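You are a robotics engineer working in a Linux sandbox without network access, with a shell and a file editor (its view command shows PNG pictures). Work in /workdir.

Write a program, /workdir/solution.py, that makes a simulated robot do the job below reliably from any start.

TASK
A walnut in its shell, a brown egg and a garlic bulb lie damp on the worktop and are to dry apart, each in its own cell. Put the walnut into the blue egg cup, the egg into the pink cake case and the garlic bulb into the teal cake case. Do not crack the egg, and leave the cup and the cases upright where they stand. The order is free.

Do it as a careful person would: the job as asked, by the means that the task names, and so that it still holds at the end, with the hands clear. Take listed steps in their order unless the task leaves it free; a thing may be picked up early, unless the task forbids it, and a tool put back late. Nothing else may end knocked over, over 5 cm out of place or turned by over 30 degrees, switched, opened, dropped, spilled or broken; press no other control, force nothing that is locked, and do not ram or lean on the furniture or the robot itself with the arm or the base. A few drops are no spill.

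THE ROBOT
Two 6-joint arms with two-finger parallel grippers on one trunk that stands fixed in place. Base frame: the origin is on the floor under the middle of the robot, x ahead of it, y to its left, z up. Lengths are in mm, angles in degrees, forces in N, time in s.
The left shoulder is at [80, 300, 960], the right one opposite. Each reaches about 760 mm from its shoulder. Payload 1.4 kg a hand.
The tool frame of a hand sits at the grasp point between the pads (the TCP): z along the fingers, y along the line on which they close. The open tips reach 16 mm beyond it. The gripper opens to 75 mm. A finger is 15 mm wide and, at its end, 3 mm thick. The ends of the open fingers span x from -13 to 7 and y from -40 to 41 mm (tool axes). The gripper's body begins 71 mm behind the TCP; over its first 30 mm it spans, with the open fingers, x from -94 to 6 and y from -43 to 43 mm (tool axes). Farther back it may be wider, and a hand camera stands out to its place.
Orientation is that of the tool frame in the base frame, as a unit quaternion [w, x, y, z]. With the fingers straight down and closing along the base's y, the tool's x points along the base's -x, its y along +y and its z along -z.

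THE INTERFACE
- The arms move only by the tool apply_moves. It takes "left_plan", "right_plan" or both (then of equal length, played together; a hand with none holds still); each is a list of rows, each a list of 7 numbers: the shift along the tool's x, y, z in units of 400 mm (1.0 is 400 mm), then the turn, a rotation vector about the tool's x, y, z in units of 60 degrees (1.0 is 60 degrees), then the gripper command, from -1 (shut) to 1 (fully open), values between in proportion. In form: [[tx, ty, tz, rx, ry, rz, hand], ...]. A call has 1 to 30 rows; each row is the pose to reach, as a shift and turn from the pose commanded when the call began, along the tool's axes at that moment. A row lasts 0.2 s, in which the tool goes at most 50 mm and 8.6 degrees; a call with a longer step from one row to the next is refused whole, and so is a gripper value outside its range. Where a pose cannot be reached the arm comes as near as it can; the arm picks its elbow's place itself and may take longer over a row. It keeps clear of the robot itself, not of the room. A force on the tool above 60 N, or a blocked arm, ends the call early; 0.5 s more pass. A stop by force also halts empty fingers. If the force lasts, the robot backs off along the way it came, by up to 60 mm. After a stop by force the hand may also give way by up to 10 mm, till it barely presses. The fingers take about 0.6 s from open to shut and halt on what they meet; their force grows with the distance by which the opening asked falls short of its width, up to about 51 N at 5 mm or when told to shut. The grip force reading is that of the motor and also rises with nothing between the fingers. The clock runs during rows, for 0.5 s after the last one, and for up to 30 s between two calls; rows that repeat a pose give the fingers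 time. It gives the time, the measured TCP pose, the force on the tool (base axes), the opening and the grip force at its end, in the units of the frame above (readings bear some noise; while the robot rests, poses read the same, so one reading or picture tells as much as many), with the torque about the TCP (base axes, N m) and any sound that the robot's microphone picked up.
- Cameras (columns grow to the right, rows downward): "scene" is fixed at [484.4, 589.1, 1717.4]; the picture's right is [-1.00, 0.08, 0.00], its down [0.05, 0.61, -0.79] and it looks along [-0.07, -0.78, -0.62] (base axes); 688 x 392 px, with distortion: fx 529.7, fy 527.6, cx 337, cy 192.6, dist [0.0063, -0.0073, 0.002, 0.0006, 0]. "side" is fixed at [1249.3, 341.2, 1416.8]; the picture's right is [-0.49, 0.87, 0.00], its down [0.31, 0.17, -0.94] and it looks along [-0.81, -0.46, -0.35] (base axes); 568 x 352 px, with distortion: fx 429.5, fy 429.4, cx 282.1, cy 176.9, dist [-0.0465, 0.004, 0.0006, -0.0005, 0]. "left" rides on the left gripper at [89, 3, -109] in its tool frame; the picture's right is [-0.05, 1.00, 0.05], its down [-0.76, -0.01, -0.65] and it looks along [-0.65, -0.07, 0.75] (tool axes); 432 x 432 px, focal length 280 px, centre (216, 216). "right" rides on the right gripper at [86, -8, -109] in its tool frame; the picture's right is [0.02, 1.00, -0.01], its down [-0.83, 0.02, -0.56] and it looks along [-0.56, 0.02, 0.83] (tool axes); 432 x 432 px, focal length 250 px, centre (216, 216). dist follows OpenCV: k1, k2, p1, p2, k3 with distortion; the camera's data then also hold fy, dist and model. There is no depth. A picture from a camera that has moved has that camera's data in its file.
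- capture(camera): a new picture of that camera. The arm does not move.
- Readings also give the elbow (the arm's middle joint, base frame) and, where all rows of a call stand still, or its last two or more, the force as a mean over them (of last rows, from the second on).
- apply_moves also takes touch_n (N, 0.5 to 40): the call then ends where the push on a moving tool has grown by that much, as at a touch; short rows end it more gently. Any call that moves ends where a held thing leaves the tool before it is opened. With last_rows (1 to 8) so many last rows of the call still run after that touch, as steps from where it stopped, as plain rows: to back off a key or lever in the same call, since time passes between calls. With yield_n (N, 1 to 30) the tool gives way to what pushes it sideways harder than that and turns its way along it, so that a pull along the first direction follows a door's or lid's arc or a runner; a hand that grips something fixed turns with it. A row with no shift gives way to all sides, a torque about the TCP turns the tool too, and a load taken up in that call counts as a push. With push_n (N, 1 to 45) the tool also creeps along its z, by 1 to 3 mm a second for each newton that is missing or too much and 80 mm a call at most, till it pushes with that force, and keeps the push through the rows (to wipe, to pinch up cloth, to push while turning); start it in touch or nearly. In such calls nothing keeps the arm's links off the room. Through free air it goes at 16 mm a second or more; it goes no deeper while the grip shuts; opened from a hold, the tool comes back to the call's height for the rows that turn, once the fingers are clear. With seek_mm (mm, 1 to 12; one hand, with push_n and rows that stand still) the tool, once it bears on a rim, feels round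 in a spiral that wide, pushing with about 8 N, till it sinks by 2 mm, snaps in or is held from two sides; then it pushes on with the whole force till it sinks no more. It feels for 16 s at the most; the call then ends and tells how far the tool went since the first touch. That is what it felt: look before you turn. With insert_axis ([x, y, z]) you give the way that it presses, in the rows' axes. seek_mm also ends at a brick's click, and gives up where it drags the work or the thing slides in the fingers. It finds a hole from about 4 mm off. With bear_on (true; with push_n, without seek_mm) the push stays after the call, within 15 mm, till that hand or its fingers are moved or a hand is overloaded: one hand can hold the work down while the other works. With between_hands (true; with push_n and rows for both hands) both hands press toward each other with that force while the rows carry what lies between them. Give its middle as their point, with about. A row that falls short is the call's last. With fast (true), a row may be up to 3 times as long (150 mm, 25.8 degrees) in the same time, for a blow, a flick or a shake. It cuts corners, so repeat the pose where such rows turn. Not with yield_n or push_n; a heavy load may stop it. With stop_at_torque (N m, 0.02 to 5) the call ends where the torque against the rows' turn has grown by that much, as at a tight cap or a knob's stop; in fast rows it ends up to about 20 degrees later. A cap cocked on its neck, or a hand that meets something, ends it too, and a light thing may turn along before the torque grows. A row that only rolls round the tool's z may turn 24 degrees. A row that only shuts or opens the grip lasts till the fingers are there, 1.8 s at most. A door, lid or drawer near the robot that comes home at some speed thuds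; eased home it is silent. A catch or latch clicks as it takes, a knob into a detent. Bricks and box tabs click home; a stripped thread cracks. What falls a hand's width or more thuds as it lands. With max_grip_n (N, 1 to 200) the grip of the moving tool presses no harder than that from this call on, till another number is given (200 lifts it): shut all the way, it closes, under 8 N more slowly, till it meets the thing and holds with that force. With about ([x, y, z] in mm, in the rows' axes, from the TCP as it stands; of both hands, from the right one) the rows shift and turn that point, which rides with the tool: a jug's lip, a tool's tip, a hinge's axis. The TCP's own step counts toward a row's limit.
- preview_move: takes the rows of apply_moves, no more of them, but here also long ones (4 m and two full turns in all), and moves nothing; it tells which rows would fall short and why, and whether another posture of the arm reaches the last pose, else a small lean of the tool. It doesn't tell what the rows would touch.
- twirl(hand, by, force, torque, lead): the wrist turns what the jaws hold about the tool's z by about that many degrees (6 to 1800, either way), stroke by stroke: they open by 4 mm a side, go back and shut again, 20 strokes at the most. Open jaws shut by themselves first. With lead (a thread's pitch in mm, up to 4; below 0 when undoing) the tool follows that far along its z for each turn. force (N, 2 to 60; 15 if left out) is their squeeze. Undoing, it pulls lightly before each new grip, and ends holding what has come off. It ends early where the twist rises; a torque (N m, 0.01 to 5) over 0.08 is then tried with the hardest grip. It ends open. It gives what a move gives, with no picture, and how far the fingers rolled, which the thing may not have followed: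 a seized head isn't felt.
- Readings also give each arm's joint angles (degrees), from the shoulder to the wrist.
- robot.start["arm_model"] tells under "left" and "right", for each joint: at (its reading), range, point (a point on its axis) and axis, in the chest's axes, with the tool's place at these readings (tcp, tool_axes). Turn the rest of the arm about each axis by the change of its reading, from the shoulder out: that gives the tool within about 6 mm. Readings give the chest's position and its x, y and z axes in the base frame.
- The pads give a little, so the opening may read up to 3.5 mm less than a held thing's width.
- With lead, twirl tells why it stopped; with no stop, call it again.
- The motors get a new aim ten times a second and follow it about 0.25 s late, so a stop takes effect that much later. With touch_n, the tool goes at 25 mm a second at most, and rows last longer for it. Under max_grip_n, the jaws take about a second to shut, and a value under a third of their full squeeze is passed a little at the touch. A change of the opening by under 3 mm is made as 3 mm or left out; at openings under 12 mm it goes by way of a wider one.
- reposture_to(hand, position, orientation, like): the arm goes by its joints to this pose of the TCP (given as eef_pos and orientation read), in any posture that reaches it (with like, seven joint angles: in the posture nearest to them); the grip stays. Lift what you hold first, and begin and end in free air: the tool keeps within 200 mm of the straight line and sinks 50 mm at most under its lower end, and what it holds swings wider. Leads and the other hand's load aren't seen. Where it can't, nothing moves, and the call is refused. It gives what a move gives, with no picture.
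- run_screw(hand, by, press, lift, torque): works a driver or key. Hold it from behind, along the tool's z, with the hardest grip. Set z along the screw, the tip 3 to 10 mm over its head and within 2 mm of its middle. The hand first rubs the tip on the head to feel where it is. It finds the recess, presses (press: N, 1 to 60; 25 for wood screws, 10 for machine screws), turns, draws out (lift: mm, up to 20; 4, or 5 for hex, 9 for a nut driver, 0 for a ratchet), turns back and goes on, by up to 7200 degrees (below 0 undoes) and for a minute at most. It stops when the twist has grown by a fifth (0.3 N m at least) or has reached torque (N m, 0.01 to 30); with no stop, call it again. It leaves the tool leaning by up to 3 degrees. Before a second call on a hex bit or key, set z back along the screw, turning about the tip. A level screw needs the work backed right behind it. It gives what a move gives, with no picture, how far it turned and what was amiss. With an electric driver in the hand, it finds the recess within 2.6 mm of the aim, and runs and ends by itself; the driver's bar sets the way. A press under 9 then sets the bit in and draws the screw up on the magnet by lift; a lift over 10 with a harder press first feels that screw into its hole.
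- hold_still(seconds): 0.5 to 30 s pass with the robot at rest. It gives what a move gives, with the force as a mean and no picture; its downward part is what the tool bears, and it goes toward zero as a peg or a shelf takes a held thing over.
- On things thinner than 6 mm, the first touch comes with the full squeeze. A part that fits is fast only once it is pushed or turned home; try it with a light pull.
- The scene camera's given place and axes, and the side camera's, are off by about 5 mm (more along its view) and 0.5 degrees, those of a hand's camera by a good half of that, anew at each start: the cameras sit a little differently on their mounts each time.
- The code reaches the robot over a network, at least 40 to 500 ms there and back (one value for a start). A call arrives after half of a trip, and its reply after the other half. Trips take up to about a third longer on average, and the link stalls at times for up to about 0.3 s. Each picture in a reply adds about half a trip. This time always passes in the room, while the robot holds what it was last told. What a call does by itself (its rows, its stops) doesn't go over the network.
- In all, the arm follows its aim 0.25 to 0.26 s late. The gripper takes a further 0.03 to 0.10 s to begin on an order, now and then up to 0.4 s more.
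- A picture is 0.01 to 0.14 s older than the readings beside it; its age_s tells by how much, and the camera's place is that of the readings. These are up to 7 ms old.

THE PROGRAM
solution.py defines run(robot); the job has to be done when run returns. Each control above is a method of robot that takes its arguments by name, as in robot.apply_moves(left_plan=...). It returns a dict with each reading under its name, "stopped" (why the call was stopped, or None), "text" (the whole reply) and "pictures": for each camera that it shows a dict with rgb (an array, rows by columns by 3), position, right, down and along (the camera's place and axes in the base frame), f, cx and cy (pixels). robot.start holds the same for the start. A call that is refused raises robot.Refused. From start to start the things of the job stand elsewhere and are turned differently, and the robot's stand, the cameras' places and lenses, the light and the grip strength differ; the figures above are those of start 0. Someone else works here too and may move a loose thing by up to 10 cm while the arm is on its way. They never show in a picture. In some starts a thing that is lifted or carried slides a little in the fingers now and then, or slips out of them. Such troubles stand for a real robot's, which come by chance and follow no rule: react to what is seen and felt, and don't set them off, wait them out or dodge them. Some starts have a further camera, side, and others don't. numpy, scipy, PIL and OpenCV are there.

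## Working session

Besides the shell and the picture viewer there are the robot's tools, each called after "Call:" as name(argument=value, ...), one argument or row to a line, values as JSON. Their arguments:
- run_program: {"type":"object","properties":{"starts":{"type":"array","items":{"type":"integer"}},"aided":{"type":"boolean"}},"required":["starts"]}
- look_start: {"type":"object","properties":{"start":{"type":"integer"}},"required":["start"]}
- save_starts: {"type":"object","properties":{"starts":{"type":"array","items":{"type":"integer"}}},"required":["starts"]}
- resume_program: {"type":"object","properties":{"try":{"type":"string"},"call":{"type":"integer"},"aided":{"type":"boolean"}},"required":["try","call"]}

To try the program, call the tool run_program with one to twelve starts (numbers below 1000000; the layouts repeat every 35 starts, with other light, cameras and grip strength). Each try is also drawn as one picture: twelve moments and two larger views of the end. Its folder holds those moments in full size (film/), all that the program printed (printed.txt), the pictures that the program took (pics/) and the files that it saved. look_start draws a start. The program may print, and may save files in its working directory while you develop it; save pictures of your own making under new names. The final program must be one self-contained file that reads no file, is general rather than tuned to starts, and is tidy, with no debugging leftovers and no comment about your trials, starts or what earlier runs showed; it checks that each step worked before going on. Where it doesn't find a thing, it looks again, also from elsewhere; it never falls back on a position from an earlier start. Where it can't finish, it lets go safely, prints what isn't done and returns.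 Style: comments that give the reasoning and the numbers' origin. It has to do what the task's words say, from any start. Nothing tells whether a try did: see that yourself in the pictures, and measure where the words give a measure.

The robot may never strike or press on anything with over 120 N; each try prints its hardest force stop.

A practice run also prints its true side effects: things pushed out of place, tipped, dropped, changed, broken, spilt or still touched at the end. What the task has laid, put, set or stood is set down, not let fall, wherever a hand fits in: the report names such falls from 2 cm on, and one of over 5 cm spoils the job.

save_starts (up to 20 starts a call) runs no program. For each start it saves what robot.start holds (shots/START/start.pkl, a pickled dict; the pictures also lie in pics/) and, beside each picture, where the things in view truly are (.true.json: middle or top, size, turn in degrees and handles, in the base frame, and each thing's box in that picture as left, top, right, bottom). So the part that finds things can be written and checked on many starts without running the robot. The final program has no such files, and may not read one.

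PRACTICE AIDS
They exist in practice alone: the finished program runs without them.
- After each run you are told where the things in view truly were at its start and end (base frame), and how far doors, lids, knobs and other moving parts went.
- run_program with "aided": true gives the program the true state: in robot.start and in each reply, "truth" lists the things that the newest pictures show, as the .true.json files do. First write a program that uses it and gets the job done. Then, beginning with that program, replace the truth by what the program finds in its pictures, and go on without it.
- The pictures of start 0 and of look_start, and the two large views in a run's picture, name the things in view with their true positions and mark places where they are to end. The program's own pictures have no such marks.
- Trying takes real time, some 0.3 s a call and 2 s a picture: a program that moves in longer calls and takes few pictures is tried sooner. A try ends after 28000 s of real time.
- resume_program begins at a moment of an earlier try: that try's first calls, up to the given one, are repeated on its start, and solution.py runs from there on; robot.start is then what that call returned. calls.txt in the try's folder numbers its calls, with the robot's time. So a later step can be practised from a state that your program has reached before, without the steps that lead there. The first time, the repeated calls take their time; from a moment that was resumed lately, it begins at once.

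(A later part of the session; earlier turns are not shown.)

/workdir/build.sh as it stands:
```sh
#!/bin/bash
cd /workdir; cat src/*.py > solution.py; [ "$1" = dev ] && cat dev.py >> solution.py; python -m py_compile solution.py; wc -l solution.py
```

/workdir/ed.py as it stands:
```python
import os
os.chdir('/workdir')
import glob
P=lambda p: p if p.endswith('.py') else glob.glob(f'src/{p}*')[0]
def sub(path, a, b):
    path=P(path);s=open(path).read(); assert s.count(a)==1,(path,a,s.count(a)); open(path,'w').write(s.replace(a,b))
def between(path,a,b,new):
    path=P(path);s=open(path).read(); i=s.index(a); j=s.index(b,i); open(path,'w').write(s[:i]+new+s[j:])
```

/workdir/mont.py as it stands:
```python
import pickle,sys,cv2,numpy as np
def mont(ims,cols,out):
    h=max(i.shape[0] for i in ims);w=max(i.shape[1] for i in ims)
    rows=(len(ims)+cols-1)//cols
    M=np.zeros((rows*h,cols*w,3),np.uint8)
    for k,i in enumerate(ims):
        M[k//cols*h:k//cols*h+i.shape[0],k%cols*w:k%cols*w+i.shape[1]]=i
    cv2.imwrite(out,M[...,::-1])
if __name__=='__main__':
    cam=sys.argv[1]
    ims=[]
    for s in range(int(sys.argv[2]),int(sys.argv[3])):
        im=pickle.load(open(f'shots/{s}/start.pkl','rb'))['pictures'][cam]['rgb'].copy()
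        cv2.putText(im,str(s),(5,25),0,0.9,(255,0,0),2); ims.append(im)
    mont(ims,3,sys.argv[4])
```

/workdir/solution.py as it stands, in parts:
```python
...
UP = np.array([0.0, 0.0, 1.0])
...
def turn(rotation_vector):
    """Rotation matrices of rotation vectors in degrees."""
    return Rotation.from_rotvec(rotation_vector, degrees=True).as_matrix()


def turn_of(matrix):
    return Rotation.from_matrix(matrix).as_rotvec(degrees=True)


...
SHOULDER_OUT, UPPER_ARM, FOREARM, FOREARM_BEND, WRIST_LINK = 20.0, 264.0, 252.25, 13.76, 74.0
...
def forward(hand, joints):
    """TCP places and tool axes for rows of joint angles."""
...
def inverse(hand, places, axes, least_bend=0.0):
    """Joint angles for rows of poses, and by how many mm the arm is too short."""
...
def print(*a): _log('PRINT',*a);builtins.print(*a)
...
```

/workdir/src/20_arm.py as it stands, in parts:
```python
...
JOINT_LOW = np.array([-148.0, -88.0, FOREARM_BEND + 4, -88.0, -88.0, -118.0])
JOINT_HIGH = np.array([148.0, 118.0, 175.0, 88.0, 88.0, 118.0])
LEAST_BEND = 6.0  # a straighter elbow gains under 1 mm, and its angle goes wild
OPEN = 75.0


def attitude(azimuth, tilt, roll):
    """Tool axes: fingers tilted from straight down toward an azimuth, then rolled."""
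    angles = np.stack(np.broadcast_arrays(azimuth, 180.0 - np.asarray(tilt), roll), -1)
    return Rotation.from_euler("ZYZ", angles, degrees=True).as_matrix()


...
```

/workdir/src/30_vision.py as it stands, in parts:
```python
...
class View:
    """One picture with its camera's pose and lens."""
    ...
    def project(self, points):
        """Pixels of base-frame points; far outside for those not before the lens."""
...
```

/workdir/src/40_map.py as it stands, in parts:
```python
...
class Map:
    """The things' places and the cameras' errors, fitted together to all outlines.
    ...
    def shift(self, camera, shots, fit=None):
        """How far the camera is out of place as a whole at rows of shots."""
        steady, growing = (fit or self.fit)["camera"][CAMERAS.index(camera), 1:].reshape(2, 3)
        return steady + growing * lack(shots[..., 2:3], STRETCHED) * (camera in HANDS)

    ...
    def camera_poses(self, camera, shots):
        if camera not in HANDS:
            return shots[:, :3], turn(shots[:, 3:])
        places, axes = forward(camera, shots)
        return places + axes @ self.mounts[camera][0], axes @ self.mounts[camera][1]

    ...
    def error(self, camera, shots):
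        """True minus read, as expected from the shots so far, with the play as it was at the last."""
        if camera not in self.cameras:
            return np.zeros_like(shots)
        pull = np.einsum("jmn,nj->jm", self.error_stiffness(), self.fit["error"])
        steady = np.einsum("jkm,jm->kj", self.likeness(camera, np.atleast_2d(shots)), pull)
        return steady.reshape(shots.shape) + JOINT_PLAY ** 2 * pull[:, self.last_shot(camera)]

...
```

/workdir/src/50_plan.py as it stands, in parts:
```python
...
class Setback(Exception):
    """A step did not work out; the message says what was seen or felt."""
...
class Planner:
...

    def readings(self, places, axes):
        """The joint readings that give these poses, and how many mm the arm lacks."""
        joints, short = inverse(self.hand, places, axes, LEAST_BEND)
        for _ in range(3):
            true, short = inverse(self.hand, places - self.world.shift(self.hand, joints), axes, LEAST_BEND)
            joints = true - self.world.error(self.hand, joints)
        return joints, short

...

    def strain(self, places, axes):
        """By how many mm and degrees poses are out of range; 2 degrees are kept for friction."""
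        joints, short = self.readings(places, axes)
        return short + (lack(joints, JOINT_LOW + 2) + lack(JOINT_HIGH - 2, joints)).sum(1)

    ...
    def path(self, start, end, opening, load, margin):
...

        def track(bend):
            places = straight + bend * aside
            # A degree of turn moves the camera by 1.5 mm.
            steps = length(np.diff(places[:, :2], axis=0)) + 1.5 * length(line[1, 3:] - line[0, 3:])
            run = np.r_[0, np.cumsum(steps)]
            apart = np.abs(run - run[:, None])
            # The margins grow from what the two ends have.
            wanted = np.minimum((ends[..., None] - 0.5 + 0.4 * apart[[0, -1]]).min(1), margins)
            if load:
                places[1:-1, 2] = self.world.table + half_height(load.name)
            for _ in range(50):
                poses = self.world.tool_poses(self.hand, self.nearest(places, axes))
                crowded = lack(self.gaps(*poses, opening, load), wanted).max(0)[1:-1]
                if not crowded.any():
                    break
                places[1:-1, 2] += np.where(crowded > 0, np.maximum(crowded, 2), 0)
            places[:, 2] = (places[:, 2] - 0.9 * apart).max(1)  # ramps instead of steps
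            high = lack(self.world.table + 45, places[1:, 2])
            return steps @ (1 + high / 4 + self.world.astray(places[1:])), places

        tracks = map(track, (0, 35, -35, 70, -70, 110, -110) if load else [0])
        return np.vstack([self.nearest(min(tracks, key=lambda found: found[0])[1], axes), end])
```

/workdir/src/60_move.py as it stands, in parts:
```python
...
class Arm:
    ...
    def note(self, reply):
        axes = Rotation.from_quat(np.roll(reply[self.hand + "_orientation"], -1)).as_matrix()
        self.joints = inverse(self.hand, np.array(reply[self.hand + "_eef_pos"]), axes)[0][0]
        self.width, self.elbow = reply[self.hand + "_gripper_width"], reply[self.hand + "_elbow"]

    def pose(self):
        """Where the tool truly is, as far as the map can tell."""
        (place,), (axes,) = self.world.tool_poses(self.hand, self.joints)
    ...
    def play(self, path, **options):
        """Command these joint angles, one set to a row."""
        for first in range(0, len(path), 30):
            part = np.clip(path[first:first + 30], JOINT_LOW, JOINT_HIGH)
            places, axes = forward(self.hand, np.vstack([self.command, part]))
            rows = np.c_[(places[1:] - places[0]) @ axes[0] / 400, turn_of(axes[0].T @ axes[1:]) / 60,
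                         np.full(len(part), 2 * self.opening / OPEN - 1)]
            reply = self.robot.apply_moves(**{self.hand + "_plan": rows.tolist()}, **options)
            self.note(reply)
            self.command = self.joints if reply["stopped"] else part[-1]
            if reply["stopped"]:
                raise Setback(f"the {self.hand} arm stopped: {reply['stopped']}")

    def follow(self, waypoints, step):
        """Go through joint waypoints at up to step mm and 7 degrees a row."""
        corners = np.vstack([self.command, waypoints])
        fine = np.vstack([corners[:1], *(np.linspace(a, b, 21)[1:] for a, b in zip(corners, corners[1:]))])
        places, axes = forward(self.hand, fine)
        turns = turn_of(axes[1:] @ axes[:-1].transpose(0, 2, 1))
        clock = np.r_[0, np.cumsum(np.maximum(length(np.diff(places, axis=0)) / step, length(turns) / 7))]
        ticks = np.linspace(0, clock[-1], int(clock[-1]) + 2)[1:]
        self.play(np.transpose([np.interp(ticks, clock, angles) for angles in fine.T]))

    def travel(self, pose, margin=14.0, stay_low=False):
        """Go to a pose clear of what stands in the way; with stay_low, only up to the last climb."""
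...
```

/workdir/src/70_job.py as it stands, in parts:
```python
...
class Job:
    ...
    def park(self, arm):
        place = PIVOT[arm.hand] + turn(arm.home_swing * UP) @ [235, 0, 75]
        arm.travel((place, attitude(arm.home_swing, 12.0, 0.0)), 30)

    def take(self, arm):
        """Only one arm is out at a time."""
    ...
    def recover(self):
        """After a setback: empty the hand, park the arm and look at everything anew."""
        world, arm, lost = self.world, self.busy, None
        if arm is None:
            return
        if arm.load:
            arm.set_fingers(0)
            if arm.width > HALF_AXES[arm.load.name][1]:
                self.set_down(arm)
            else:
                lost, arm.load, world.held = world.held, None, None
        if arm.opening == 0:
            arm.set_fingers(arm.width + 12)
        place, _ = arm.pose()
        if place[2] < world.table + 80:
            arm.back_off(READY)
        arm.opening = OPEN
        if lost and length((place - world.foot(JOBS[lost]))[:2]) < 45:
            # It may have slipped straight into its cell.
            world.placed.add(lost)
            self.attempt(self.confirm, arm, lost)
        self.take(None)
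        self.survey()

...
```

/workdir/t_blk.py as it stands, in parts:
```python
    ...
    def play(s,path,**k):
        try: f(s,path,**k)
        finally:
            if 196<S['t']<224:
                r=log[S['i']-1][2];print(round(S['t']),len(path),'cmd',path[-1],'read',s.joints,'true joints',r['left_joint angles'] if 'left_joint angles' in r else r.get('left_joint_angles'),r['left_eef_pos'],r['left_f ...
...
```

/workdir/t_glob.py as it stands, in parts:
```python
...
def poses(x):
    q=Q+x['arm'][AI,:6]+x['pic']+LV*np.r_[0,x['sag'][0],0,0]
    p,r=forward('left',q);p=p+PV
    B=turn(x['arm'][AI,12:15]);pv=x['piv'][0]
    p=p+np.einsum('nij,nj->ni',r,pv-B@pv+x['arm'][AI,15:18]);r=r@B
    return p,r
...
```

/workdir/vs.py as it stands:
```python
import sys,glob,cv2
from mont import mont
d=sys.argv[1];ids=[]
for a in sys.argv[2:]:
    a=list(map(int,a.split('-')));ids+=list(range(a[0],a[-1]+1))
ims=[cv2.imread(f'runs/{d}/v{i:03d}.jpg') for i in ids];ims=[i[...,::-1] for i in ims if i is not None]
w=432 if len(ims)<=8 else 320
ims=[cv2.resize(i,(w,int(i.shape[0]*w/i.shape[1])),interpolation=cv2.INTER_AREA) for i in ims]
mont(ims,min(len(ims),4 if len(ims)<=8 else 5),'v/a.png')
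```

```bash
cd /workdir && grep -l "out of reach" runs/*/out.txt | tr '\n' ' '; echo; grep -h "out of reach" runs/0[23]*/out.txt | cut -c1-190 | head; grep -n "21[4-8]\.[0-9]" runs/033_start226/calls.txt | cut -c1-80; python - <<'E'
import pickle,glob
for f in sorted(glob.glob('runs/03[123]*/log.pkl')):
    s,l=pickle.load(open(f,'rb'))
    print(f[5:-8],min(r[h+'_joint angles'][3] for k,kw,r in l for h in('left','right') if h+'_joint angles' in r),end='; ')
E
./build.sh; cat >> solution.py <<'E'

def run(robot):
    np.set_printoptions(precision=1,suppress=True,linewidth=200)
    r=robot.start
    def show(t,r): print(t,r['time'],r['left_eef_pos'],r['left_orientation'],r['left_joint angles'],r['stopped'],[l for l in r['text'].split('\n') if 'reach' in l or 'postur' in l])
    show('start',r)
    axes = Rotation.from_quat(np.roll(r["left_orientation"], -1)).as_matrix()
    q=inverse('left',np.array(r['left_eef_pos']),axes,16)[0][0]
    like=list(r['left_joint angles']);like[1],like[3],like[4]=map(float,q[1:4])
    (p,),(A,)=forward('left',q)
    print(q,p)
    r=robot.reposture_to(hand='left',position=p.tolist(),orientation=np.roll(Rotation.from_matrix(A).as_quat(),1).tolist(),like=like);show('rep',r)
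    r=robot.apply_moves(left_plan=[[0,0,0,0,0,0,-.13]]);show('still',r)
    r=robot.apply_moves(left_plan=[[0,0,-.1,0,0,0,-.13]]);show('back',r)
    p=p-40*A[:,2];print(p)
    r=robot.reposture_to(hand='left',position=p.tolist(),orientation=np.roll(Rotation.from_matrix(A).as_quat(),1).tolist(),like=like);show('rep',r)
    r=robot.apply_moves(left_plan=[[0,0,0,0,0,0,-.13]]);show('still',r)
    r=robot.apply_moves(left_plan=[[-.1,0,0,0,0,0,-.13]]);show('up',r)
    r=robot.apply_moves(left_plan=[[0,0,.02*k,0,0,0,-.13] for k in range(1,12)]);show('out',r)
    r=robot.apply_moves(left_plan=[[0,0,-.025,0,0,0,-.13]]);show('back10',r)
    r=robot.apply_moves(left_plan=[[0,0,-.025,0,0,0,-.13]]);show('back10',r)
E
```

```text
runs/033_start226/out.txt 
222   !! left hand out of reach, approached as far as the arm can: row 2 (row 2: joint 3 at its end (1 is at the shoulder); short by 31.0 mm and 5.0 degrees)
148:148 214.4 s apply_moves
149:149 216.2 s apply_moves
150:150 217.6 s apply_moves
151:151 218.8 s apply_moves
031_start121 23.5; 031_start156 17.4; 031_start191 26.2; 031_start86 14.1; 032_start156 21.3; 032_start38 20.6; 032_start39 31.1; 032_start40 34.8; 032_start41 25.5; 032_start42 29.8; 032_start43 28.1; 032_start44 36.7; 032_start45 21.6; 032_start46 26.9; 032_start47 17.4; 032_start66 16.5; 033_start156 19.1; 033_start226 0.3; 033_start48 34.8; 033_start49 20.1; 033_start50 29.5; 033_start52 23.0; 033_start53 38.7; 033_start54 24.7; 033_start55 25.2; 033_start58 15.2; 033_start61 19.9; 033_start63 30.7; 1392 solution.py
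```

Call:
resume_program(
  try="033_start226",
  call=149,
)

```text
start 226: the program ran to its end; ended at 227 s after 9 calls; force stops 0; side effects: none; picture: runs/034_start226/film.png
truly, at the start (base frame, mm): walnut middle [796.0, -49.0, 915.0], turned 3.0 degrees; egg cup middle [736.0, 15.0, 924.0], turned 175.0 degrees; egg middle [716.0, -125.0, 921.0], turned -41.0 degrees; silicone cake case middle [538.0, -129.0, 916.0], turned -150.0 degrees; garlic middle [586.0, -316.0, 920.0], turned -136.0 degrees; silicone cake case middle [789.0, -308.0, 916.0], turned 178.0 degrees; dishwasher start button middle [424.0, -383.0, 763.0], slid to -0.0 (shut 0.0, open 2.0); dishwasher program dial middle [411.0, -133.0, 769.0], turned to 0.0 degrees (shut 0.0, open 240.0); checked tea towel middle [450.0, 237.0, 591.0], its own corners [[451.0, 334.0, 345.0], [459.0, 141.0, 337.0], [459.0, 133.0, 521.0], [456.0, 331.0, 519.0]], 4% lying open; right sink cupboard door middle [519.0, 350.0, 492.0], turned to 0.0 degrees (shut 0.0, open 80.0); dishwasher door middle [459.0, -217.0, 459.0], turned to -0.0 degrees (shut 0.0, open 88.0)
truly, at the end (base frame, mm): walnut middle [736.0, 14.0, 935.0], turned -179.0 degrees; egg cup middle [736.0, 15.0, 924.0], turned 175.0 degrees; egg middle [621.0, -202.0, 920.0], turned -73.0 degrees; silicone cake case middle [538.0, -129.0, 916.0], turned -150.0 degrees; garlic middle [586.0, -316.0, 920.0], turned -136.0 degrees; silicone cake case middle [789.0, -308.0, 916.0], turned 178.0 degrees; dishwasher start button middle [424.0, -383.0, 763.0], slid to -0.0 (shut 0.0, open 2.0); dishwasher program dial middle [411.0, -133.0, 769.0], turned to 0.0 degrees (shut 0.0, open 240.0); dishwasher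 power button middle [418.0, -33.0, 763.0], slid to -0.0 (shut 0.0, open 2.0); plug middle [1047.0, 229.0, 918.0], turned -86.0 degrees
truly, parts that move: dishwasher start button slides from 0 (shut) to 2 (open) mm: -0 at the start, -0 to -0 on the way, -0 at the end; dishwasher program dial turns from 0 (shut) to 240 (open) degrees: 0 at the start, 0 to 0 on the way, 0 at the end; right sink cupboard door turns from 0 (shut) to 80 (open) degrees: 0 at the start, 0 to 0 on the way, 0 at the end; dishwasher door turns from 0 (shut) to 88 (open) degrees: -0 at the start, -0 to -0 on the way, -0 at the end; dishwasher power button slides from 0 (shut) to 2 (open) mm: -0 at the start, -0 to -0 on the way, -0 at the end
start 216.2 [707.3, 23.2, 1002.1] [0.542, 0.289, 0.785, -0.079] [22.8, 76.1, 0.0, 0.6, 37.1, 84.8, -14.2] None []
[-22.8  61.9  29.8  22.    5.2  14.2] [ 706.1   23.7 1001.6]
rep 217.6 [707.5, 23.6, 1001.6] [0.541, 0.29, 0.786, -0.079] [22.8, 76.2, 0.0, 0.5, 37.1, 84.8, -14.2] None []
still 218.6 [707.5, 23.6, 1001.7] [0.541, 0.29, 0.786, -0.079] [22.8, 76.2, 0.0, 0.5, 37.1, 84.8, -14.2] None []
back 219.7 [693.8, 30.8, 1006.4] [0.515, 0.293, 0.802, -0.077] [22.6, 74.1, 0.0, 0.7, 42.6, 84.7, -14.3] None []
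[ 673.9   41.2 1017.6]
rep 220.7 [693.9, 30.8, 1006.1] [0.515, 0.293, 0.802, -0.077] [22.6, 74.1, 0.0, 0.7, 42.6, 84.7, -14.3] None []
still 221.8 [693.9, 30.8, 1006.1] [0.515, 0.293, 0.802, -0.077] [22.6, 74.1, 0.0, 0.7, 42.6, 84.7, -14.3] None []
up 222.8 [685.0, 28.4, 1046.9] [0.535, 0.29, 0.789, -0.078] [23.2, 70.1, 0.0, 0.9, 43.6, 85.1, -14.1] None []
out 224.2 [690.1, 25.0, 1040.7] [0.534, 0.292, 0.79, -0.079] [23.3, 66.1, 0.0, 11.0, 37.6, 85.1, -14.1] None ['left hand out of reach, approached as far as the arm can: row 2 (row 2: the arm is stretched; short by 9.0 mm and 0.0 degrees)']
back10 225.4 [682.1, 28.0, 1060.1] [0.541, 0.291, 0.785, -0.079] [23.3, 68.5, 0.0, 1.8, 43.5, 85.1, -14.1] None []
back10 226.5 [678.0, 30.6, 1053.3] [0.527, 0.293, 0.794, -0.078] [23.3, 68.4, 0.0, 1.8, 45.4, 85.1, -14.2] None []
```

```bash
cd /workdir && ./build.sh; cat >> solution.py <<'E'

def run(robot):
    np.set_printoptions(precision=1,suppress=True,linewidth=200)
    r=robot.start
    def show(t,r): print(t,r['time'],r['left_eef_pos'],r['left_joint angles'],r['stopped'],[l[-70:] for l in r['text'].split('\n') if 'reach' in l or 'postur' in l])
    print(robot.preview_move(left_plan=[[0,0,-.3,0,0,0,-.13]])['text'][:600])
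    q=np.array([-22,40,65,20,0,0.])
    (p,),(A,)=forward('left',q)
    print(p)
    try:
        r=robot.reposture_to(hand='left',position=p.tolist(),orientation=np.roll(Rotation.from_matrix(A).as_quat(),1).tolist(),like=[22,40,0,65,20,90,0]);show('rep',r);print(r['text'][-150:])
    except robot.Refused as e: print('refused',e)
    r=robot.apply_moves(left_plan=[[0,0,0,0,0,0,-.13]]);show('still',r)
E
```

```text
1392 solution.py
```

Call:
resume_program(
  try="033_start226",
  call=149,
)

```text
start 226: the program ran to its end; ended at 219 s after 3 calls; force stops 0; side effects: none; picture: runs/035_start226/film.png
truly, at the start (base frame, mm): walnut middle [796.0, -49.0, 915.0], turned 3.0 degrees; egg cup middle [736.0, 15.0, 924.0], turned 175.0 degrees; egg middle [716.0, -125.0, 921.0], turned -41.0 degrees; silicone cake case middle [538.0, -129.0, 916.0], turned -150.0 degrees; garlic middle [586.0, -316.0, 920.0], turned -136.0 degrees; silicone cake case middle [789.0, -308.0, 916.0], turned 178.0 degrees; dishwasher start button middle [424.0, -383.0, 763.0], slid to -0.0 (shut 0.0, open 2.0); dishwasher program dial middle [411.0, -133.0, 769.0], turned to 0.0 degrees (shut 0.0, open 240.0); checked tea towel middle [450.0, 237.0, 591.0], its own corners [[451.0, 334.0, 345.0], [459.0, 141.0, 337.0], [459.0, 133.0, 521.0], [456.0, 331.0, 519.0]], 4% lying open; right sink cupboard door middle [519.0, 350.0, 492.0], turned to 0.0 degrees (shut 0.0, open 80.0); dishwasher door middle [459.0, -217.0, 459.0], turned to -0.0 degrees (shut 0.0, open 88.0)
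truly, at the end (base frame, mm): walnut middle [736.0, 14.0, 935.0], turned -179.0 degrees; egg cup middle [736.0, 15.0, 924.0], turned 175.0 degrees; egg middle [621.0, -202.0, 920.0], turned -73.0 degrees; silicone cake case middle [538.0, -129.0, 916.0], turned -150.0 degrees; garlic middle [586.0, -316.0, 920.0], turned -136.0 degrees; silicone cake case middle [789.0, -308.0, 916.0], turned 178.0 degrees; dishwasher start button middle [424.0, -383.0, 763.0], slid to -0.0 (shut 0.0, open 2.0); dishwasher power button middle [418.0, -33.0, 763.0], slid to -0.0 (shut 0.0, open 2.0); dishwasher program dial middle [411.0, -133.0, 769.0], turned to 0.0 degrees (shut 0.0, open 240.0); plug middle [1047.0, 229.0, 918.0], turned -86.0 degrees
truly, parts that move: dishwasher start button slides from 0 (shut) to 2 (open) mm: -0 at the start, -0 to -0 on the way, -0 at the end; dishwasher program dial turns from 0 (shut) to 240 (open) degrees: 0 at the start, 0 to 0 on the way, 0 at the end; right sink cupboard door turns from 0 (shut) to 80 (open) degrees: 0 at the start, 0 to 0 on the way, 0 at the end; dishwasher door turns from 0 (shut) to 88 (open) degrees: -0 at the start, -0 to -0 on the way, -0 at the end; dishwasher power button slides from 0 (shut) to 2 (open) mm: -0 at the start, -0 to -0 on the way, -0 at the end
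every row is in reach
[628.8  70.2 982.9]
rep 218.0 [658.1, 51.7, 986.1] [22.4, 72.1, 0.0, 0.8, 55.8, 88.3, -3.7] None []
8.2, 92.2, 0.1]
right_elbow: [42.0, -300.0, 1220.9]
chest position: [0.1, -0.1, 960.2]
chest axes: [[1.0, 0.0, 0.0], [0.0, 1.0, 0.0], [0.0, 0.0, 1.0]]
still 219.1 [658.1, 51.7, 986.0] [22.4, 72.1, 0.0, 0.8, 55.8, 88.3, -3.7] None []
```

```bash
cd /workdir && ./build.sh; cat >> solution.py <<'E'

def run(robot):
    np.set_printoptions(precision=1,suppress=True,linewidth=200)
    S={'r':robot.start}
    def sync():
        r=S['r'];S['r']=robot.reposture_to(hand='left',position=r['left_eef_pos'],orientation=r['left_orientation'])
        S['P']=np.array(r['left_eef_pos']),Rotation.from_quat(np.roll(r["left_orientation"], -1)).as_matrix()
    def go(poses):
        p0,A0=S['P'];rows=[[*((p-p0)@A0/400),*(turn_of(A0.T@A)/60),-.13] for p,A in poses]
        r=S['r']=robot.apply_moves(left_plan=rows);S['P']=poses[-1]
        bad=r['stopped'] or [l[-50:] for l in r['text'].split('\n') if 'reach' in l]
        if bad: sync()
        return f"{r['left_joint angles'][3]} {bad or ''}"
    def pose(el,short):
        (p,),(A,)=forward('left',[-22,el,FOREARM_BEND,115-el-FOREARM_BEND,5,14])
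        d=turn(-22*UP)@[np.sin(np.radians(el)),0,np.cos(np.radians(el))]
        return p-short*d,A
    sync();print(go([pose(66,4),pose(62,4)]))
    for over in (2,0,4,-.7,-2):
      for a,b in((60,63),(63,60),(60,61)):
        print('over',over,'down' if b>a else 'up',b-a,'|',go([pose(a,-over)]*2),go([pose(e,-over) for e in np.linspace(a,b,4)[1:]]),go([pose(b,1),pose(b,8)]))
E
```

```text
1392 solution.py
```

Call:
resume_program(
  try="033_start226",
  call=149,
)

```text
start 226: the program ran to its end; ended at 292 s after 58 calls; force stops 0; side effects: none; picture: runs/036_start226/film.png
truly, at the start (base frame, mm): walnut middle [796.0, -49.0, 915.0], turned 3.0 degrees; egg cup middle [736.0, 15.0, 924.0], turned 175.0 degrees; egg middle [716.0, -125.0, 921.0], turned -41.0 degrees; silicone cake case middle [538.0, -129.0, 916.0], turned -150.0 degrees; garlic middle [586.0, -316.0, 920.0], turned -136.0 degrees; silicone cake case middle [789.0, -308.0, 916.0], turned 178.0 degrees; dishwasher start button middle [424.0, -383.0, 763.0], slid to -0.0 (shut 0.0, open 2.0); dishwasher program dial middle [411.0, -133.0, 769.0], turned to 0.0 degrees (shut 0.0, open 240.0); checked tea towel middle [450.0, 237.0, 591.0], its own corners [[451.0, 334.0, 345.0], [459.0, 141.0, 337.0], [459.0, 133.0, 521.0], [456.0, 331.0, 519.0]], 4% lying open; right sink cupboard door middle [519.0, 350.0, 492.0], turned to 0.0 degrees (shut 0.0, open 80.0); dishwasher door middle [459.0, -217.0, 459.0], turned to -0.0 degrees (shut 0.0, open 88.0)
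truly, at the end (base frame, mm): walnut middle [736.0, 14.0, 935.0], turned -179.0 degrees; egg cup middle [736.0, 15.0, 924.0], turned 175.0 degrees; egg middle [621.0, -202.0, 920.0], turned -73.0 degrees; silicone cake case middle [538.0, -129.0, 916.0], turned -150.0 degrees; garlic middle [586.0, -316.0, 920.0], turned -136.0 degrees; silicone cake case middle [789.0, -308.0, 916.0], turned 178.0 degrees; dishwasher start button middle [424.0, -383.0, 763.0], slid to -0.0 (shut 0.0, open 2.0); dishwasher program dial middle [411.0, -133.0, 769.0], turned to 0.0 degrees (shut 0.0, open 240.0); dishwasher power button middle [418.0, -33.0, 763.0], slid to -0.0 (shut 0.0, open 2.0); plug middle [1047.0, 229.0, 918.0], turned -86.0 degrees
truly, parts that move: dishwasher start button slides from 0 (shut) to 2 (open) mm: -0 at the start, -0 to -0 on the way, -0 at the end; dishwasher program dial turns from 0 (shut) to 240 (open) degrees: 0 at the start, 0 to 0 on the way, 0 at the end; right sink cupboard door turns from 0 (shut) to 80 (open) degrees: 0 at the start, 0 to 0 on the way, 0 at the end; dishwasher door turns from 0 (shut) to 88 (open) degrees: -0 at the start, -0 to -0 on the way, -0 at the end; dishwasher power button slides from 0 (shut) to 2 (open) mm: -0 at the start, -0 to -0 on the way, -0 at the end
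3.1 
over 2 down 3 | 7.5 ['arm is stretched; short by 7.0 mm and 0.0 degrees)'] 10.9  2.1 
over 2 up -3 | 11.3  15.5  -0.1 
over 2 down 1 | 10.5  10.5 ['arm is stretched; short by 4.0 mm and 0.0 degrees)'] 1.8 
over 0 down 3 | 10.4  14.0  0.4 
over 0 up -3 | 9.4  11.8  1.4 
over 0 down 1 | 10.1  6.7  2.8 ['at the shoulder); short by 6.0 mm and 0.0 degrees)']
over 4 down 3 | 6.7 ['arm is stretched; short by 4.0 mm and 0.0 degrees)'] 11.7 ['arm is stretched; short by 5.0 mm and 0.0 degrees)'] 1.7 
over 4 up -3 | 10.0  8.0  1.8 
over 4 down 1 | 3.3 ['arm is stretched; short by 5.0 mm and 0.0 degrees)'] 12.8 ['arm is stretched; short by 5.0 mm and 0.0 degrees)'] 1.6 
over -0.7 down 3 | 9.9  9.7  2.1 
over -0.7 up -3 | 5.8  6.2  1.6 ['at the shoulder); short by 5.0 mm and 0.0 degrees)']
over -0.7 down 1 | 5.7  10.1  2.1 
over -2 down 3 | 4.0  2.7  1.8 ['at the shoulder); short by 5.0 mm and 0.0 degrees)']
over -2 up -3 | 5.1  3.3  1.9 ['at the shoulder); short by 5.0 mm and 0.0 degrees)']
over -2 down 1 | 2.6  4.2  1.9 ['at the shoulder); short by 4.0 mm and 0.0 degrees)']
```

```bash
cd /workdir && ./build.sh; cat > x_flip.py <<'E'

def run(robot):
    np.set_printoptions(precision=1,suppress=True,linewidth=200)
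    S={'r':robot.start}
    def sync():
        r=S['r'];S['r']=robot.reposture_to(hand='left',position=r['left_eef_pos'],orientation=r['left_orientation'])
        S['P']=np.array(r['left_eef_pos']),Rotation.from_quat(np.roll(r["left_orientation"], -1)).as_matrix()
    def go(poses,**k):
        p0,A0=S['P'];rows=[[*((p-p0)@A0/400),*(turn_of(A0.T@A)/60),-.13] for p,A in poses]
        r=S['r']=robot.apply_moves(left_plan=rows,**k);S['P']=poses[-1]
        bad=r['stopped'] or [l[-30:-15] for l in r['text'].split('\n') if 'reach' in l]
        if bad: sync()
        return f"{r['left_joint angles'][3]} {bad or ''}"
    def pose(el,short,lean=115):
        (p,),(A,)=forward('left',[-22,el,FOREARM_BEND,lean-el-FOREARM_BEND,5,14])
        d=turn(-22*UP)@[np.sin(np.radians(el)),0,np.cos(np.radians(el))]
        return p-short*d,A
    sync();print(go([pose(66,4),pose(62,4)]))
    test(go,pose)
E
cat x_flip.py >> solution.py; cat >> solution.py <<'E'
def test(go,pose):
    for over in (12,20,30,40,44):
        print('over',over,go([pose(62,-over)],fast=True),go([pose(62,6)]))
    for over in (80,130):
        print('over',over,go([pose(62,-over)],fast=True),go([pose(62,6)],fast=True))
    for short in (1,0):
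      for d in (8,-8):
        print('rot',short,d,go([pose(62,short)]*3+[pose(62,short,115+d),pose(62,short,115+2*d),pose(62,6,115+2*d)]),go([pose(62,6,115+d),pose(62,6)]))
    for d in (3,-3):
        print('el',d,go([pose(62,0)]*5+[pose(62+d,6)]),go([pose(62,6)]))
E
```

```text
1392 solution.py
```

Call:
resume_program(
  try="033_start226",
  call=149,
)

```text
start 226: the program ran to its end; ended at 265 s after 36 calls; force stops 0; side effects: none; picture: runs/037_start226/film.png
truly, at the start (base frame, mm): walnut middle [796.0, -49.0, 915.0], turned 3.0 degrees; egg cup middle [736.0, 15.0, 924.0], turned 175.0 degrees; egg middle [716.0, -125.0, 921.0], turned -41.0 degrees; silicone cake case middle [538.0, -129.0, 916.0], turned -150.0 degrees; garlic middle [586.0, -316.0, 920.0], turned -136.0 degrees; silicone cake case middle [789.0, -308.0, 916.0], turned 178.0 degrees; dishwasher start button middle [424.0, -383.0, 763.0], slid to -0.0 (shut 0.0, open 2.0); dishwasher program dial middle [411.0, -133.0, 769.0], turned to 0.0 degrees (shut 0.0, open 240.0); checked tea towel middle [450.0, 237.0, 591.0], its own corners [[451.0, 334.0, 345.0], [459.0, 141.0, 337.0], [459.0, 133.0, 521.0], [456.0, 331.0, 519.0]], 4% lying open; right sink cupboard door middle [519.0, 350.0, 492.0], turned to 0.0 degrees (shut 0.0, open 80.0); dishwasher door middle [459.0, -217.0, 459.0], turned to -0.0 degrees (shut 0.0, open 88.0)
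truly, at the end (base frame, mm): walnut middle [736.0, 14.0, 935.0], turned -179.0 degrees; egg cup middle [736.0, 15.0, 924.0], turned 175.0 degrees; egg middle [621.0, -202.0, 920.0], turned -73.0 degrees; silicone cake case middle [538.0, -129.0, 916.0], turned -150.0 degrees; garlic middle [586.0, -316.0, 920.0], turned -136.0 degrees; silicone cake case middle [789.0, -308.0, 916.0], turned 178.0 degrees; dishwasher start button middle [424.0, -383.0, 763.0], slid to -0.0 (shut 0.0, open 2.0); dishwasher program dial middle [411.0, -133.0, 769.0], turned to 0.0 degrees (shut 0.0, open 240.0); dishwasher power button middle [418.0, -33.0, 763.0], slid to -0.0 (shut 0.0, open 2.0); plug middle [1047.0, 229.0, 918.0], turned -86.0 degrees
truly, parts that move: dishwasher start button slides from 0 (shut) to 2 (open) mm: -0 at the start, -0 to -0 on the way, -0 at the end; dishwasher program dial turns from 0 (shut) to 240 (open) degrees: 0 at the start, 0 to 0 on the way, 0 at the end; right sink cupboard door turns from 0 (shut) to 80 (open) degrees: 0 at the start, 0 to 0 on the way, 0 at the end; dishwasher door turns from 0 (shut) to 88 (open) degrees: -0 at the start, -0 to -0 on the way, -0 at the end; dishwasher power button slides from 0 (shut) to 2 (open) mm: -0 at the start, -0 to -0 on the way, -0 at the end
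3.1 
over 12 6.7 ['rt by 13.0 mm a'] 1.9 ['ort by 4.0 mm a']
over 20 6.0 ['rt by 19.0 mm a'] 4.0 
over 30 10.0 ['rt by 29.0 mm a'] 1.4 
over 40 9.7 ['rt by 43.0 mm a'] 1.5 
over 44 10.9 ['rt by 44.0 mm a'] 1.7 
over 80 3.3 ['rt by 83.0 mm a'] 2.2 
over 130 13.0 ['t by 130.0 mm a'] 1.7 
rot 1 8 1.9  1.7 
rot 1 -8 1.6  1.6 
rot 0 8 33.7  31.6 
rot 0 -8 32.2  35.6 
el 3 34.1  35.3 
el -3 34.7  34.1
```

```bash
cd /workdir && ./build.sh; cat x_flip.py >> solution.py; cat >> solution.py <<'E'
def test(go,pose):
    def sweep(short,a,b,n=4,wait=3):
        return go([pose(60,short,a)]*wait+[pose(60,short,l) for l in np.linspace(a,b,n)[1:]]+[pose(60,6,b)])
    go([pose(60,6,l) for l in (108,101,96)])
    for back,flip in ((0,0),(-1,.7),(-2,1.5),(.5,2.5),(1,4),(-1,-1),(-1,-1),(0,-1),(.5,-1),(1,-1),(-2,-1),(-3,-1)):
        a=sweep(back,96,120);go([pose(60,6,120)]);b=sweep(flip,120,96);go([pose(60,6,96)]);print('back',back,a,'flip',flip,b)
E
```

```text
1392 solution.py
```

Call:
resume_program(
  try="033_start226",
  call=149,
)

```text
start 226: the program crashed; ended at 281 s after 40 calls; force stops 0; side effects: none; picture: runs/038_start226/film.png
truly, at the start (base frame, mm): walnut middle [796.0, -49.0, 915.0], turned 3.0 degrees; egg cup middle [736.0, 15.0, 924.0], turned 175.0 degrees; egg middle [716.0, -125.0, 921.0], turned -41.0 degrees; silicone cake case middle [538.0, -129.0, 916.0], turned -150.0 degrees; garlic middle [586.0, -316.0, 920.0], turned -136.0 degrees; silicone cake case middle [789.0, -308.0, 916.0], turned 178.0 degrees; dishwasher start button middle [424.0, -383.0, 763.0], slid to -0.0 (shut 0.0, open 2.0); dishwasher program dial middle [411.0, -133.0, 769.0], turned to 0.0 degrees (shut 0.0, open 240.0); checked tea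 towel middle [450.0, 237.0, 591.0], its own corners [[451.0, 334.0, 345.0], [459.0, 141.0, 337.0], [459.0, 133.0, 521.0], [456.0, 331.0, 519.0]], 4% lying open; right sink cupboard door middle [519.0, 350.0, 492.0], turned to 0.0 degrees (shut 0.0, open 80.0); dishwasher door middle [459.0, -217.0, 459.0], turned to -0.0 degrees (shut 0.0, open 88.0)
truly, at the end (base frame, mm): walnut middle [736.0, 14.0, 935.0], turned -179.0 degrees; egg cup middle [736.0, 15.0, 924.0], turned 175.0 degrees; egg middle [621.0, -202.0, 920.0], turned -73.0 degrees; silicone cake case middle [538.0, -129.0, 916.0], turned -150.0 degrees; garlic middle [586.0, -316.0, 920.0], turned -136.0 degrees; silicone cake case middle [789.0, -308.0, 916.0], turned 178.0 degrees; dishwasher start button middle [424.0, -383.0, 763.0], slid to -0.0 (shut 0.0, open 2.0); dishwasher program dial middle [411.0, -133.0, 769.0], turned to 0.0 degrees (shut 0.0, open 240.0); dishwasher power button middle [418.0, -33.0, 763.0], slid to -0.0 (shut 0.0, open 2.0); plug middle [1047.0, 229.0, 918.0], turned -86.0 degrees
truly, parts that move: dishwasher start button slides from 0 (shut) to 2 (open) mm: -0 at the start, -0 to -0 on the way, -0 at the end; dishwasher program dial turns from 0 (shut) to 240 (open) degrees: 0 at the start, 0 to 0 on the way, 0 at the end; right sink cupboard door turns from 0 (shut) to 80 (open) degrees: 0 at the start, 0 to 0 on the way, 0 at the end; dishwasher door turns from 0 (shut) to 88 (open) degrees: -0 at the start, -0 to -0 on the way, -0 at the end; dishwasher power button slides from 0 (shut) to 2 (open) mm: -0 at the start, -0 to -0 on the way, -0 at the end
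3.1 
back 0 31.6  flip 0 0.8 
back -1 33.8  flip 0.7 30.0 
back -2 31.8  flip 1.5 32.5 
back 0.5 29.8  flip 2.5 33.6 
back 1 28.6  flip 4 30.4 
back -1 31.1  flip -1 0.1 
back -1 33.4  flip -1 0.4 
back 0 32.4  flip -1 0.2 
Traceback (most recent call last):
  File "solution.py", line 1411, in run
    test(go,pose)
    ~~~~^^^^^^^^^
  File "solution.py", line 1417, in test
    a=sweep(back,96,120);go([pose(60,6,120)]);b=sweep(flip,120,96);go([pose(60,6,96)]);print('back',back,a,'flip',flip,b)
                                                                   ~~^^^^^^^^^^^^^^^^^
  File "solution.py", line 1402, in go
    r=S['r']=robot.apply_moves(left_plan=rows,**k);S['P']=poses[-1]
             ~~~~~~~~~~~~~~~~~^^^^^^^^^^^^^^^^^^^^
Refused: row 1 steps farther than a row can; nothing moved
```

```bash
cd /workdir && python - <<'E'
from ed import *
sub('60','''        self.width, self.elbow = reply[self.hand + "_gripper_width"], reply[self.hand + "_elbow"]
''','''        self.width, self.elbow = reply[self.hand + "_gripper_width"], reply[self.hand + "_elbow"]
        self.angles = list(reply[self.hand + "_joint angles"])
        self.overstretched = self.angles[3] < FOREARM_BEND - LEAST_BEND
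''')
between('60','''            part = np.clip(path[first''','''    def follow''','''            part = path[first:first + 30]
            places, axes = forward(self.hand, np.vstack([self.command, part]))
            rows = np.c_[(places[1:] - places[0]) @ axes[0] / 400, turn_of(axes[0].T @ axes[1:]) / 60,
                         np.full(len(part), 2 * self.opening / OPEN - 1)]
            reply = self.robot.apply_moves(**{self.hand + "_plan": rows.tolist()}, **options)
            self.note(reply)
            self.command = self.joints
            if self.overstretched:
                raise Setback(f"the {self.hand} elbow has gone through straight")
            if reply["stopped"] or "out of reach" in reply["text"]:
                raise Setback(reply["stopped"] or f"the {self.hand} arm fell short of its aim")
            self.command = part[-1]

    def anchor(self):
        """Rows are relative, so have the robot take up the very pose that they are reckoned from."""
        (place,), (axes,) = forward(self.hand, self.command)
        orientation = np.roll(Rotation.from_matrix(axes).as_quat(), 1)
        self.note(self.robot.reposture_to(hand=self.hand, position=place.tolist(),
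                                          orientation=orientation.tolist(), like=self.angles))

    def rebend(self):
        """Bring back an elbow that has gone through straight, and so cannot draw the hand in.

        At full stretch it goes along with the wrist: a quick nod, 40 mm higher up, takes it over.
        """
        self.anchor()
        fold = np.array([0, -0.49, 1, -0.51, 0, 0])  # moves the wrist straight toward the shoulder
        path = np.tile(self.command + (FOREARM_BEND - self.command[2]) * fold - [0, 3, 0, 0, 0, 0], (11, 1))
        path[:, 3] -= [0, 8, 16, 24, 24, 24, 24, 16, 8, 0, 0]
        path[-1] += TRAVEL_BEND * fold
        self.play(path)

''')
sub('60','''        corners = np.vstack([self.command, waypoints])
''','''        corners = np.vstack([self.command, np.clip(waypoints, JOINT_LOW, JOINT_HIGH)])
''')
sub('20','''LEAST_BEND = 6.0  # a straighter elbow gains under 1 mm, and its angle goes wild
''','''LEAST_BEND = 6.0  # a straighter elbow gains under 1 mm, and its angle goes wild
TRAVEL_BEND = 16.0  # 5 mm short of full stretch, where a turning wrist cannot flip the elbow
''')
between('50','''    def readings(self''','''    def strain(self''','''    def readings(self, places, axes, least_bend=LEAST_BEND):
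        """The joint readings that give these poses, and how many mm the arm lacks."""
        joints, short = inverse(self.hand, places, axes, least_bend)
        for _ in range(3):
            true, short = inverse(self.hand, places - self.world.shift(self.hand, joints), axes, least_bend)
            joints = true - self.world.error(self.hand, joints)
        return joints, short

    def nearest(self, places, axes, least_bend=LEAST_BEND):
        return np.clip(self.readings(places, axes, least_bend)[0], JOINT_LOW, JOINT_HIGH)

''')
sub('50','''self.nearest(places, axes))
''','''self.nearest(places, axes, TRAVEL_BEND))
''')
sub('50','''        def track(bend):
            places = straight + bend * aside''','''        def track(detour):
            places = straight + detour * aside''')
sub('50','''        return np.vstack([self.nearest(min(tracks, key=lambda found: found[0])[1], axes), end])''','''        return np.vstack([self.nearest(min(tracks, key=lambda found: found[0])[1], axes, TRAVEL_BEND), end])''')
sub('70','''        arm.travel((place, attitude(arm.home_swing, 12.0, 0.0)), 30)
''','''        arm.travel((place, attitude(arm.home_swing, 12.0, 0.0)), 30)
        arm.anchor()
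''')
sub('70','''            return
        if arm.load:
''','''            return
        if arm.overstretched:
            arm.rebend()
        if arm.load:
''')
E
cat > t_side.py <<'E'
import pickle,sys,glob,numpy as np,cv2
from mont import mont
np.set_printoptions(precision=1,suppress=True,linewidth=200)
exec(''.join(open(f).read() for f in sorted(glob.glob('src/*.py'))))
ims=[]
for f in sorted(glob.glob('runs/033*/side.pkl')):
    for s in pickle.load(open(f,'rb')):
        w=Map();w.__dict__.update(s['world']);L=s['load'];name=L['name'];p,A=s['pose']
        v=View('scene',s['P']['scene']);shot=np.r_[v.origin,turn_of(v.axes)]
        (o,),(v.axes,)=w.camera_poses('scene',(shot+w.error('scene',shot))[None]);v.origin=o+w.shift('scene',shot)
        m=p+A@L['offset'];c=v.project(m-8*UP)
        im=cv2.resize(cv2.getRectSubPix(s['P']['scene']['rgb'],(56,56),tuple(c)),None,fx=3,fy=3,interpolation=cv2.INTER_CUBIC)
        ims.append((name,im))
mont([i for n,i in sorted(ims,key=lambda x:x[0])],6,'v/a.png')
E
python t_side.py
```

```text
(no output)
```

View /workdir/v/a.png

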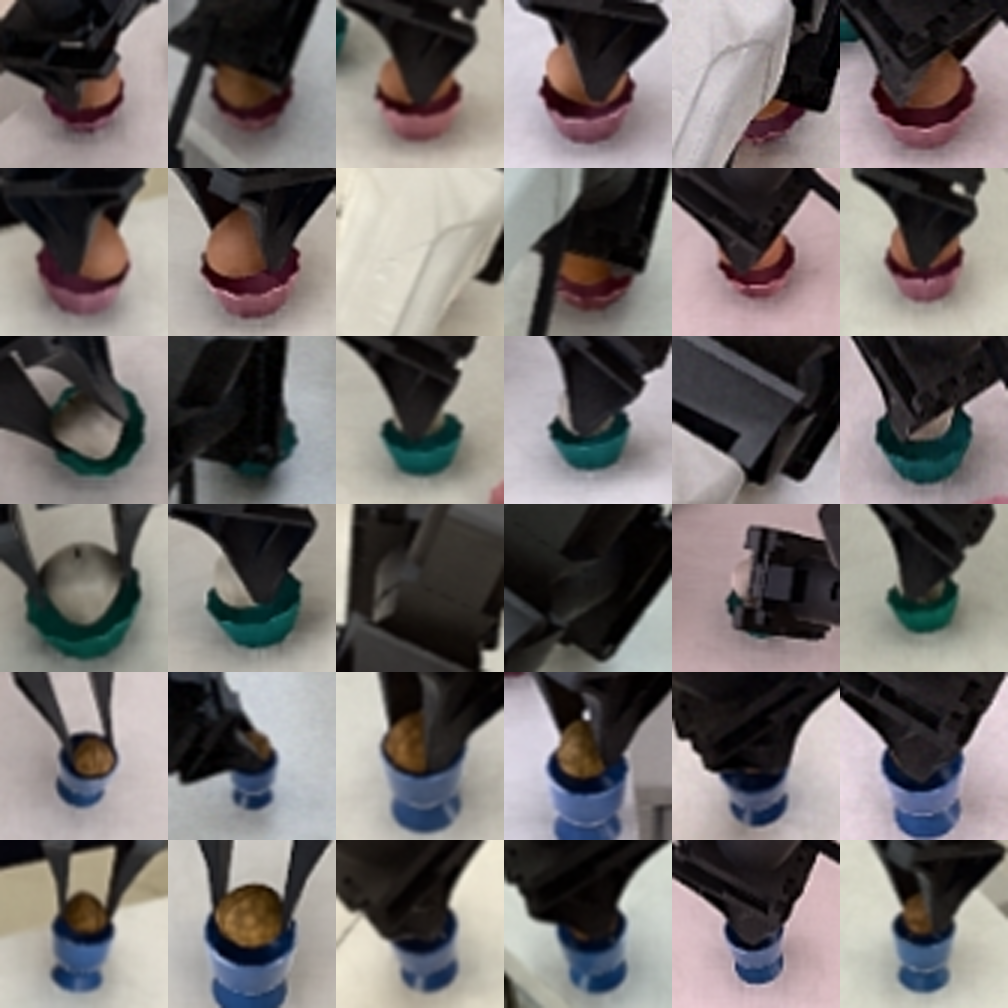

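```bash
cd /workdir && awk '$1+0>=48 && $1+0<=88' runs/033_start58/out.txt | sed 's/array//g; s/  */ /g' | cut -c1-170; python vs.py 033_start58 12-19
```

```text
49 travel err [-2.2 4. -7.9] egg@610,-162,23/31
50 settle err [-2. -0.9 -0.2] Fz -0.1 egg@610,-166,23/32
51 fingers (50.3,) 50.4 0.1 tcp [ 603.9 -172.4 33.5] egg@610,-167,20/32
52 fingers (47.199999999999996,) 47.3 0.0 tcp [ 603.5 -172.8 33.2] egg@613,-166,19/38
54 settle err [ 1.6 -0.8 -1.1] Fz 0.3 
54 PLAN look teal case right r 707 [ 0.9 39.9 -98.2 6.5 0. 124.4] slope 39 w 75.0 strain [0.] gaps [70.3 73.6] q [ 2.9 47. 43.2 44. 2.5 -97.6] 0.1s
58 VIEW 13 right .....t table 894.4 [-0.5 1.1 0.3 5.1 0.2 2.9] {'egg': ([ 611.2, -170.7])} 
58 PLAN look garlic right r 426 [ -0.2 28. -24.2 15. 0. 130.1] slope 11 w 75.0 strain [0.] gaps [116.6 91.3] q [ -9.6 5.1 86.7 54.2 1.6 -23.5] 0.1s
62 VIEW 14 right ....g. table 893.9 [-0.4 0.8 0.1 4.9 -0.1 2.9] 
62 PLAN grasp garlic right r 425 [-0.1 31.9 0.3 -1. 0. 6. 11. ] slope 0 w 43.3 strain [0.] gaps [ 7.9 199.7] q [-13.8 12.6 105.6 23.8 0. -2.7] 0.9s
64 VIEW 15 right ....g. table 893.8 [-0.3 0.8 -0. 5.2 -0.1 3. ] 
64 PLAN grasp garlic right r 424 [-0. 31.9 -0.2 -1. 0. 6. 11. ] slope 0 w 43.6 strain [0.] gaps [ 8.1 199.5] q [-13.9 12.4 106. 23.7 -0. -3.4] 0.7s
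67 settle err [-2.2 1.1 3.1] Fz -0.1 
68 settle err [-0.9 0.6 2.3] Fz -0.1 
68 VIEW 16 right ....g. table 894.1 [-0.3 0.8 -0.1 5.3 -0.1 3.1] 
70 settle err [-1.8 0.8 2.5] Fz -0.1 
70 VIEW 17 right ....g. table 894.3 [-0.3 0.8 -0.1 5.4 -0.2 3.2] 
72 settle err [-0.4 -0.2 0.7] Fz -0.5 
75 fingers (0,) 39.6 14.2 tcp [ 467.1 -401.4 25. ] rlic@477,-396,19/0
76 settle err [ 0.2 -0.1 -3.8] Fz 1.1 rlic@473,-395,25/1
76 load [-0.7 0. 4.8] 39.6
76 VIEW 18 right ...... table 894.3 [-0.3 0.8 -0.1 5.4 -0.2 3.2] rlic@473,-395,26/1
76 PLAN release teal case right r 708 [ 0.6 62.5 0.1 42.4 0.9] slope 0 w 46.6 strain [-0.] gaps [2.9 2.7] q [-2.7 60. 41.3 9.5 -0.4 -3.4] 0.2s
76 carry [ 8 13 13 13 13 13 11 11 11 25 41 42 34] 0.1s
78 travel err [-300.4 -62.9 -24.6] rlic@472,-395,25/0
78 load [-0.6 0. 4.3] 39.6
78 VIEW 19 right ...... table 894.3 [-0.3 0.8 -0.1 5.4 -0.2 3.2] 
78 PLAN release teal case right r 708 [ 0.2 62.5 -0. 42.3 0.8] slope 0 w 46.6 strain [0.] gaps [2.7 2.5] q [-2.6 60.3 40.7 9.7 0.1 -3.2] 0.1s
78 carry [ 7 13 13 11 11 11 11 11 11 25 41 42 34] 0.1s
82 travel err [-0.6 -2.6 5.3] rlic@755,-339,57/34
82 load [0.7 0. 4.5] 39.6
82 VIEW 20 right .....t table 894.5 [-0.6 1.2 0.3 5.4 -0.3 2.9] 
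82 PLAN release teal case right r 709 [ 0. 62.5 -0. 41.1 0.8] slope 0 w 46.6 strain [-0.] gaps [2.6 2.5] q [-2.4 60.8 39.6 10.3 0.4 -2.9] 0.1s
83 settle err [-2.2 -0.5 1.3] Fz -2.2 rlic@755,-335,50/33
85 settle err [-1.5 -0.9 -0.2] Fz -0.7 rlic@756,-335,42/33
85 REL garlic true [-11. 0.4 42. ] est-true [ 8.8 -1.4 -1.2] first-true [10.1 -1.4 0.2]
87 fingers (46.6,) 46.4 0.1 tcp [ 762.5 -338.9 42.7] rlic@767,-336,22/25 case@770,-336,15/0
88 fingers (43.199999999999996,) 43.6 0.1 tcp [ 764.3 -338.6 44.9] 
```

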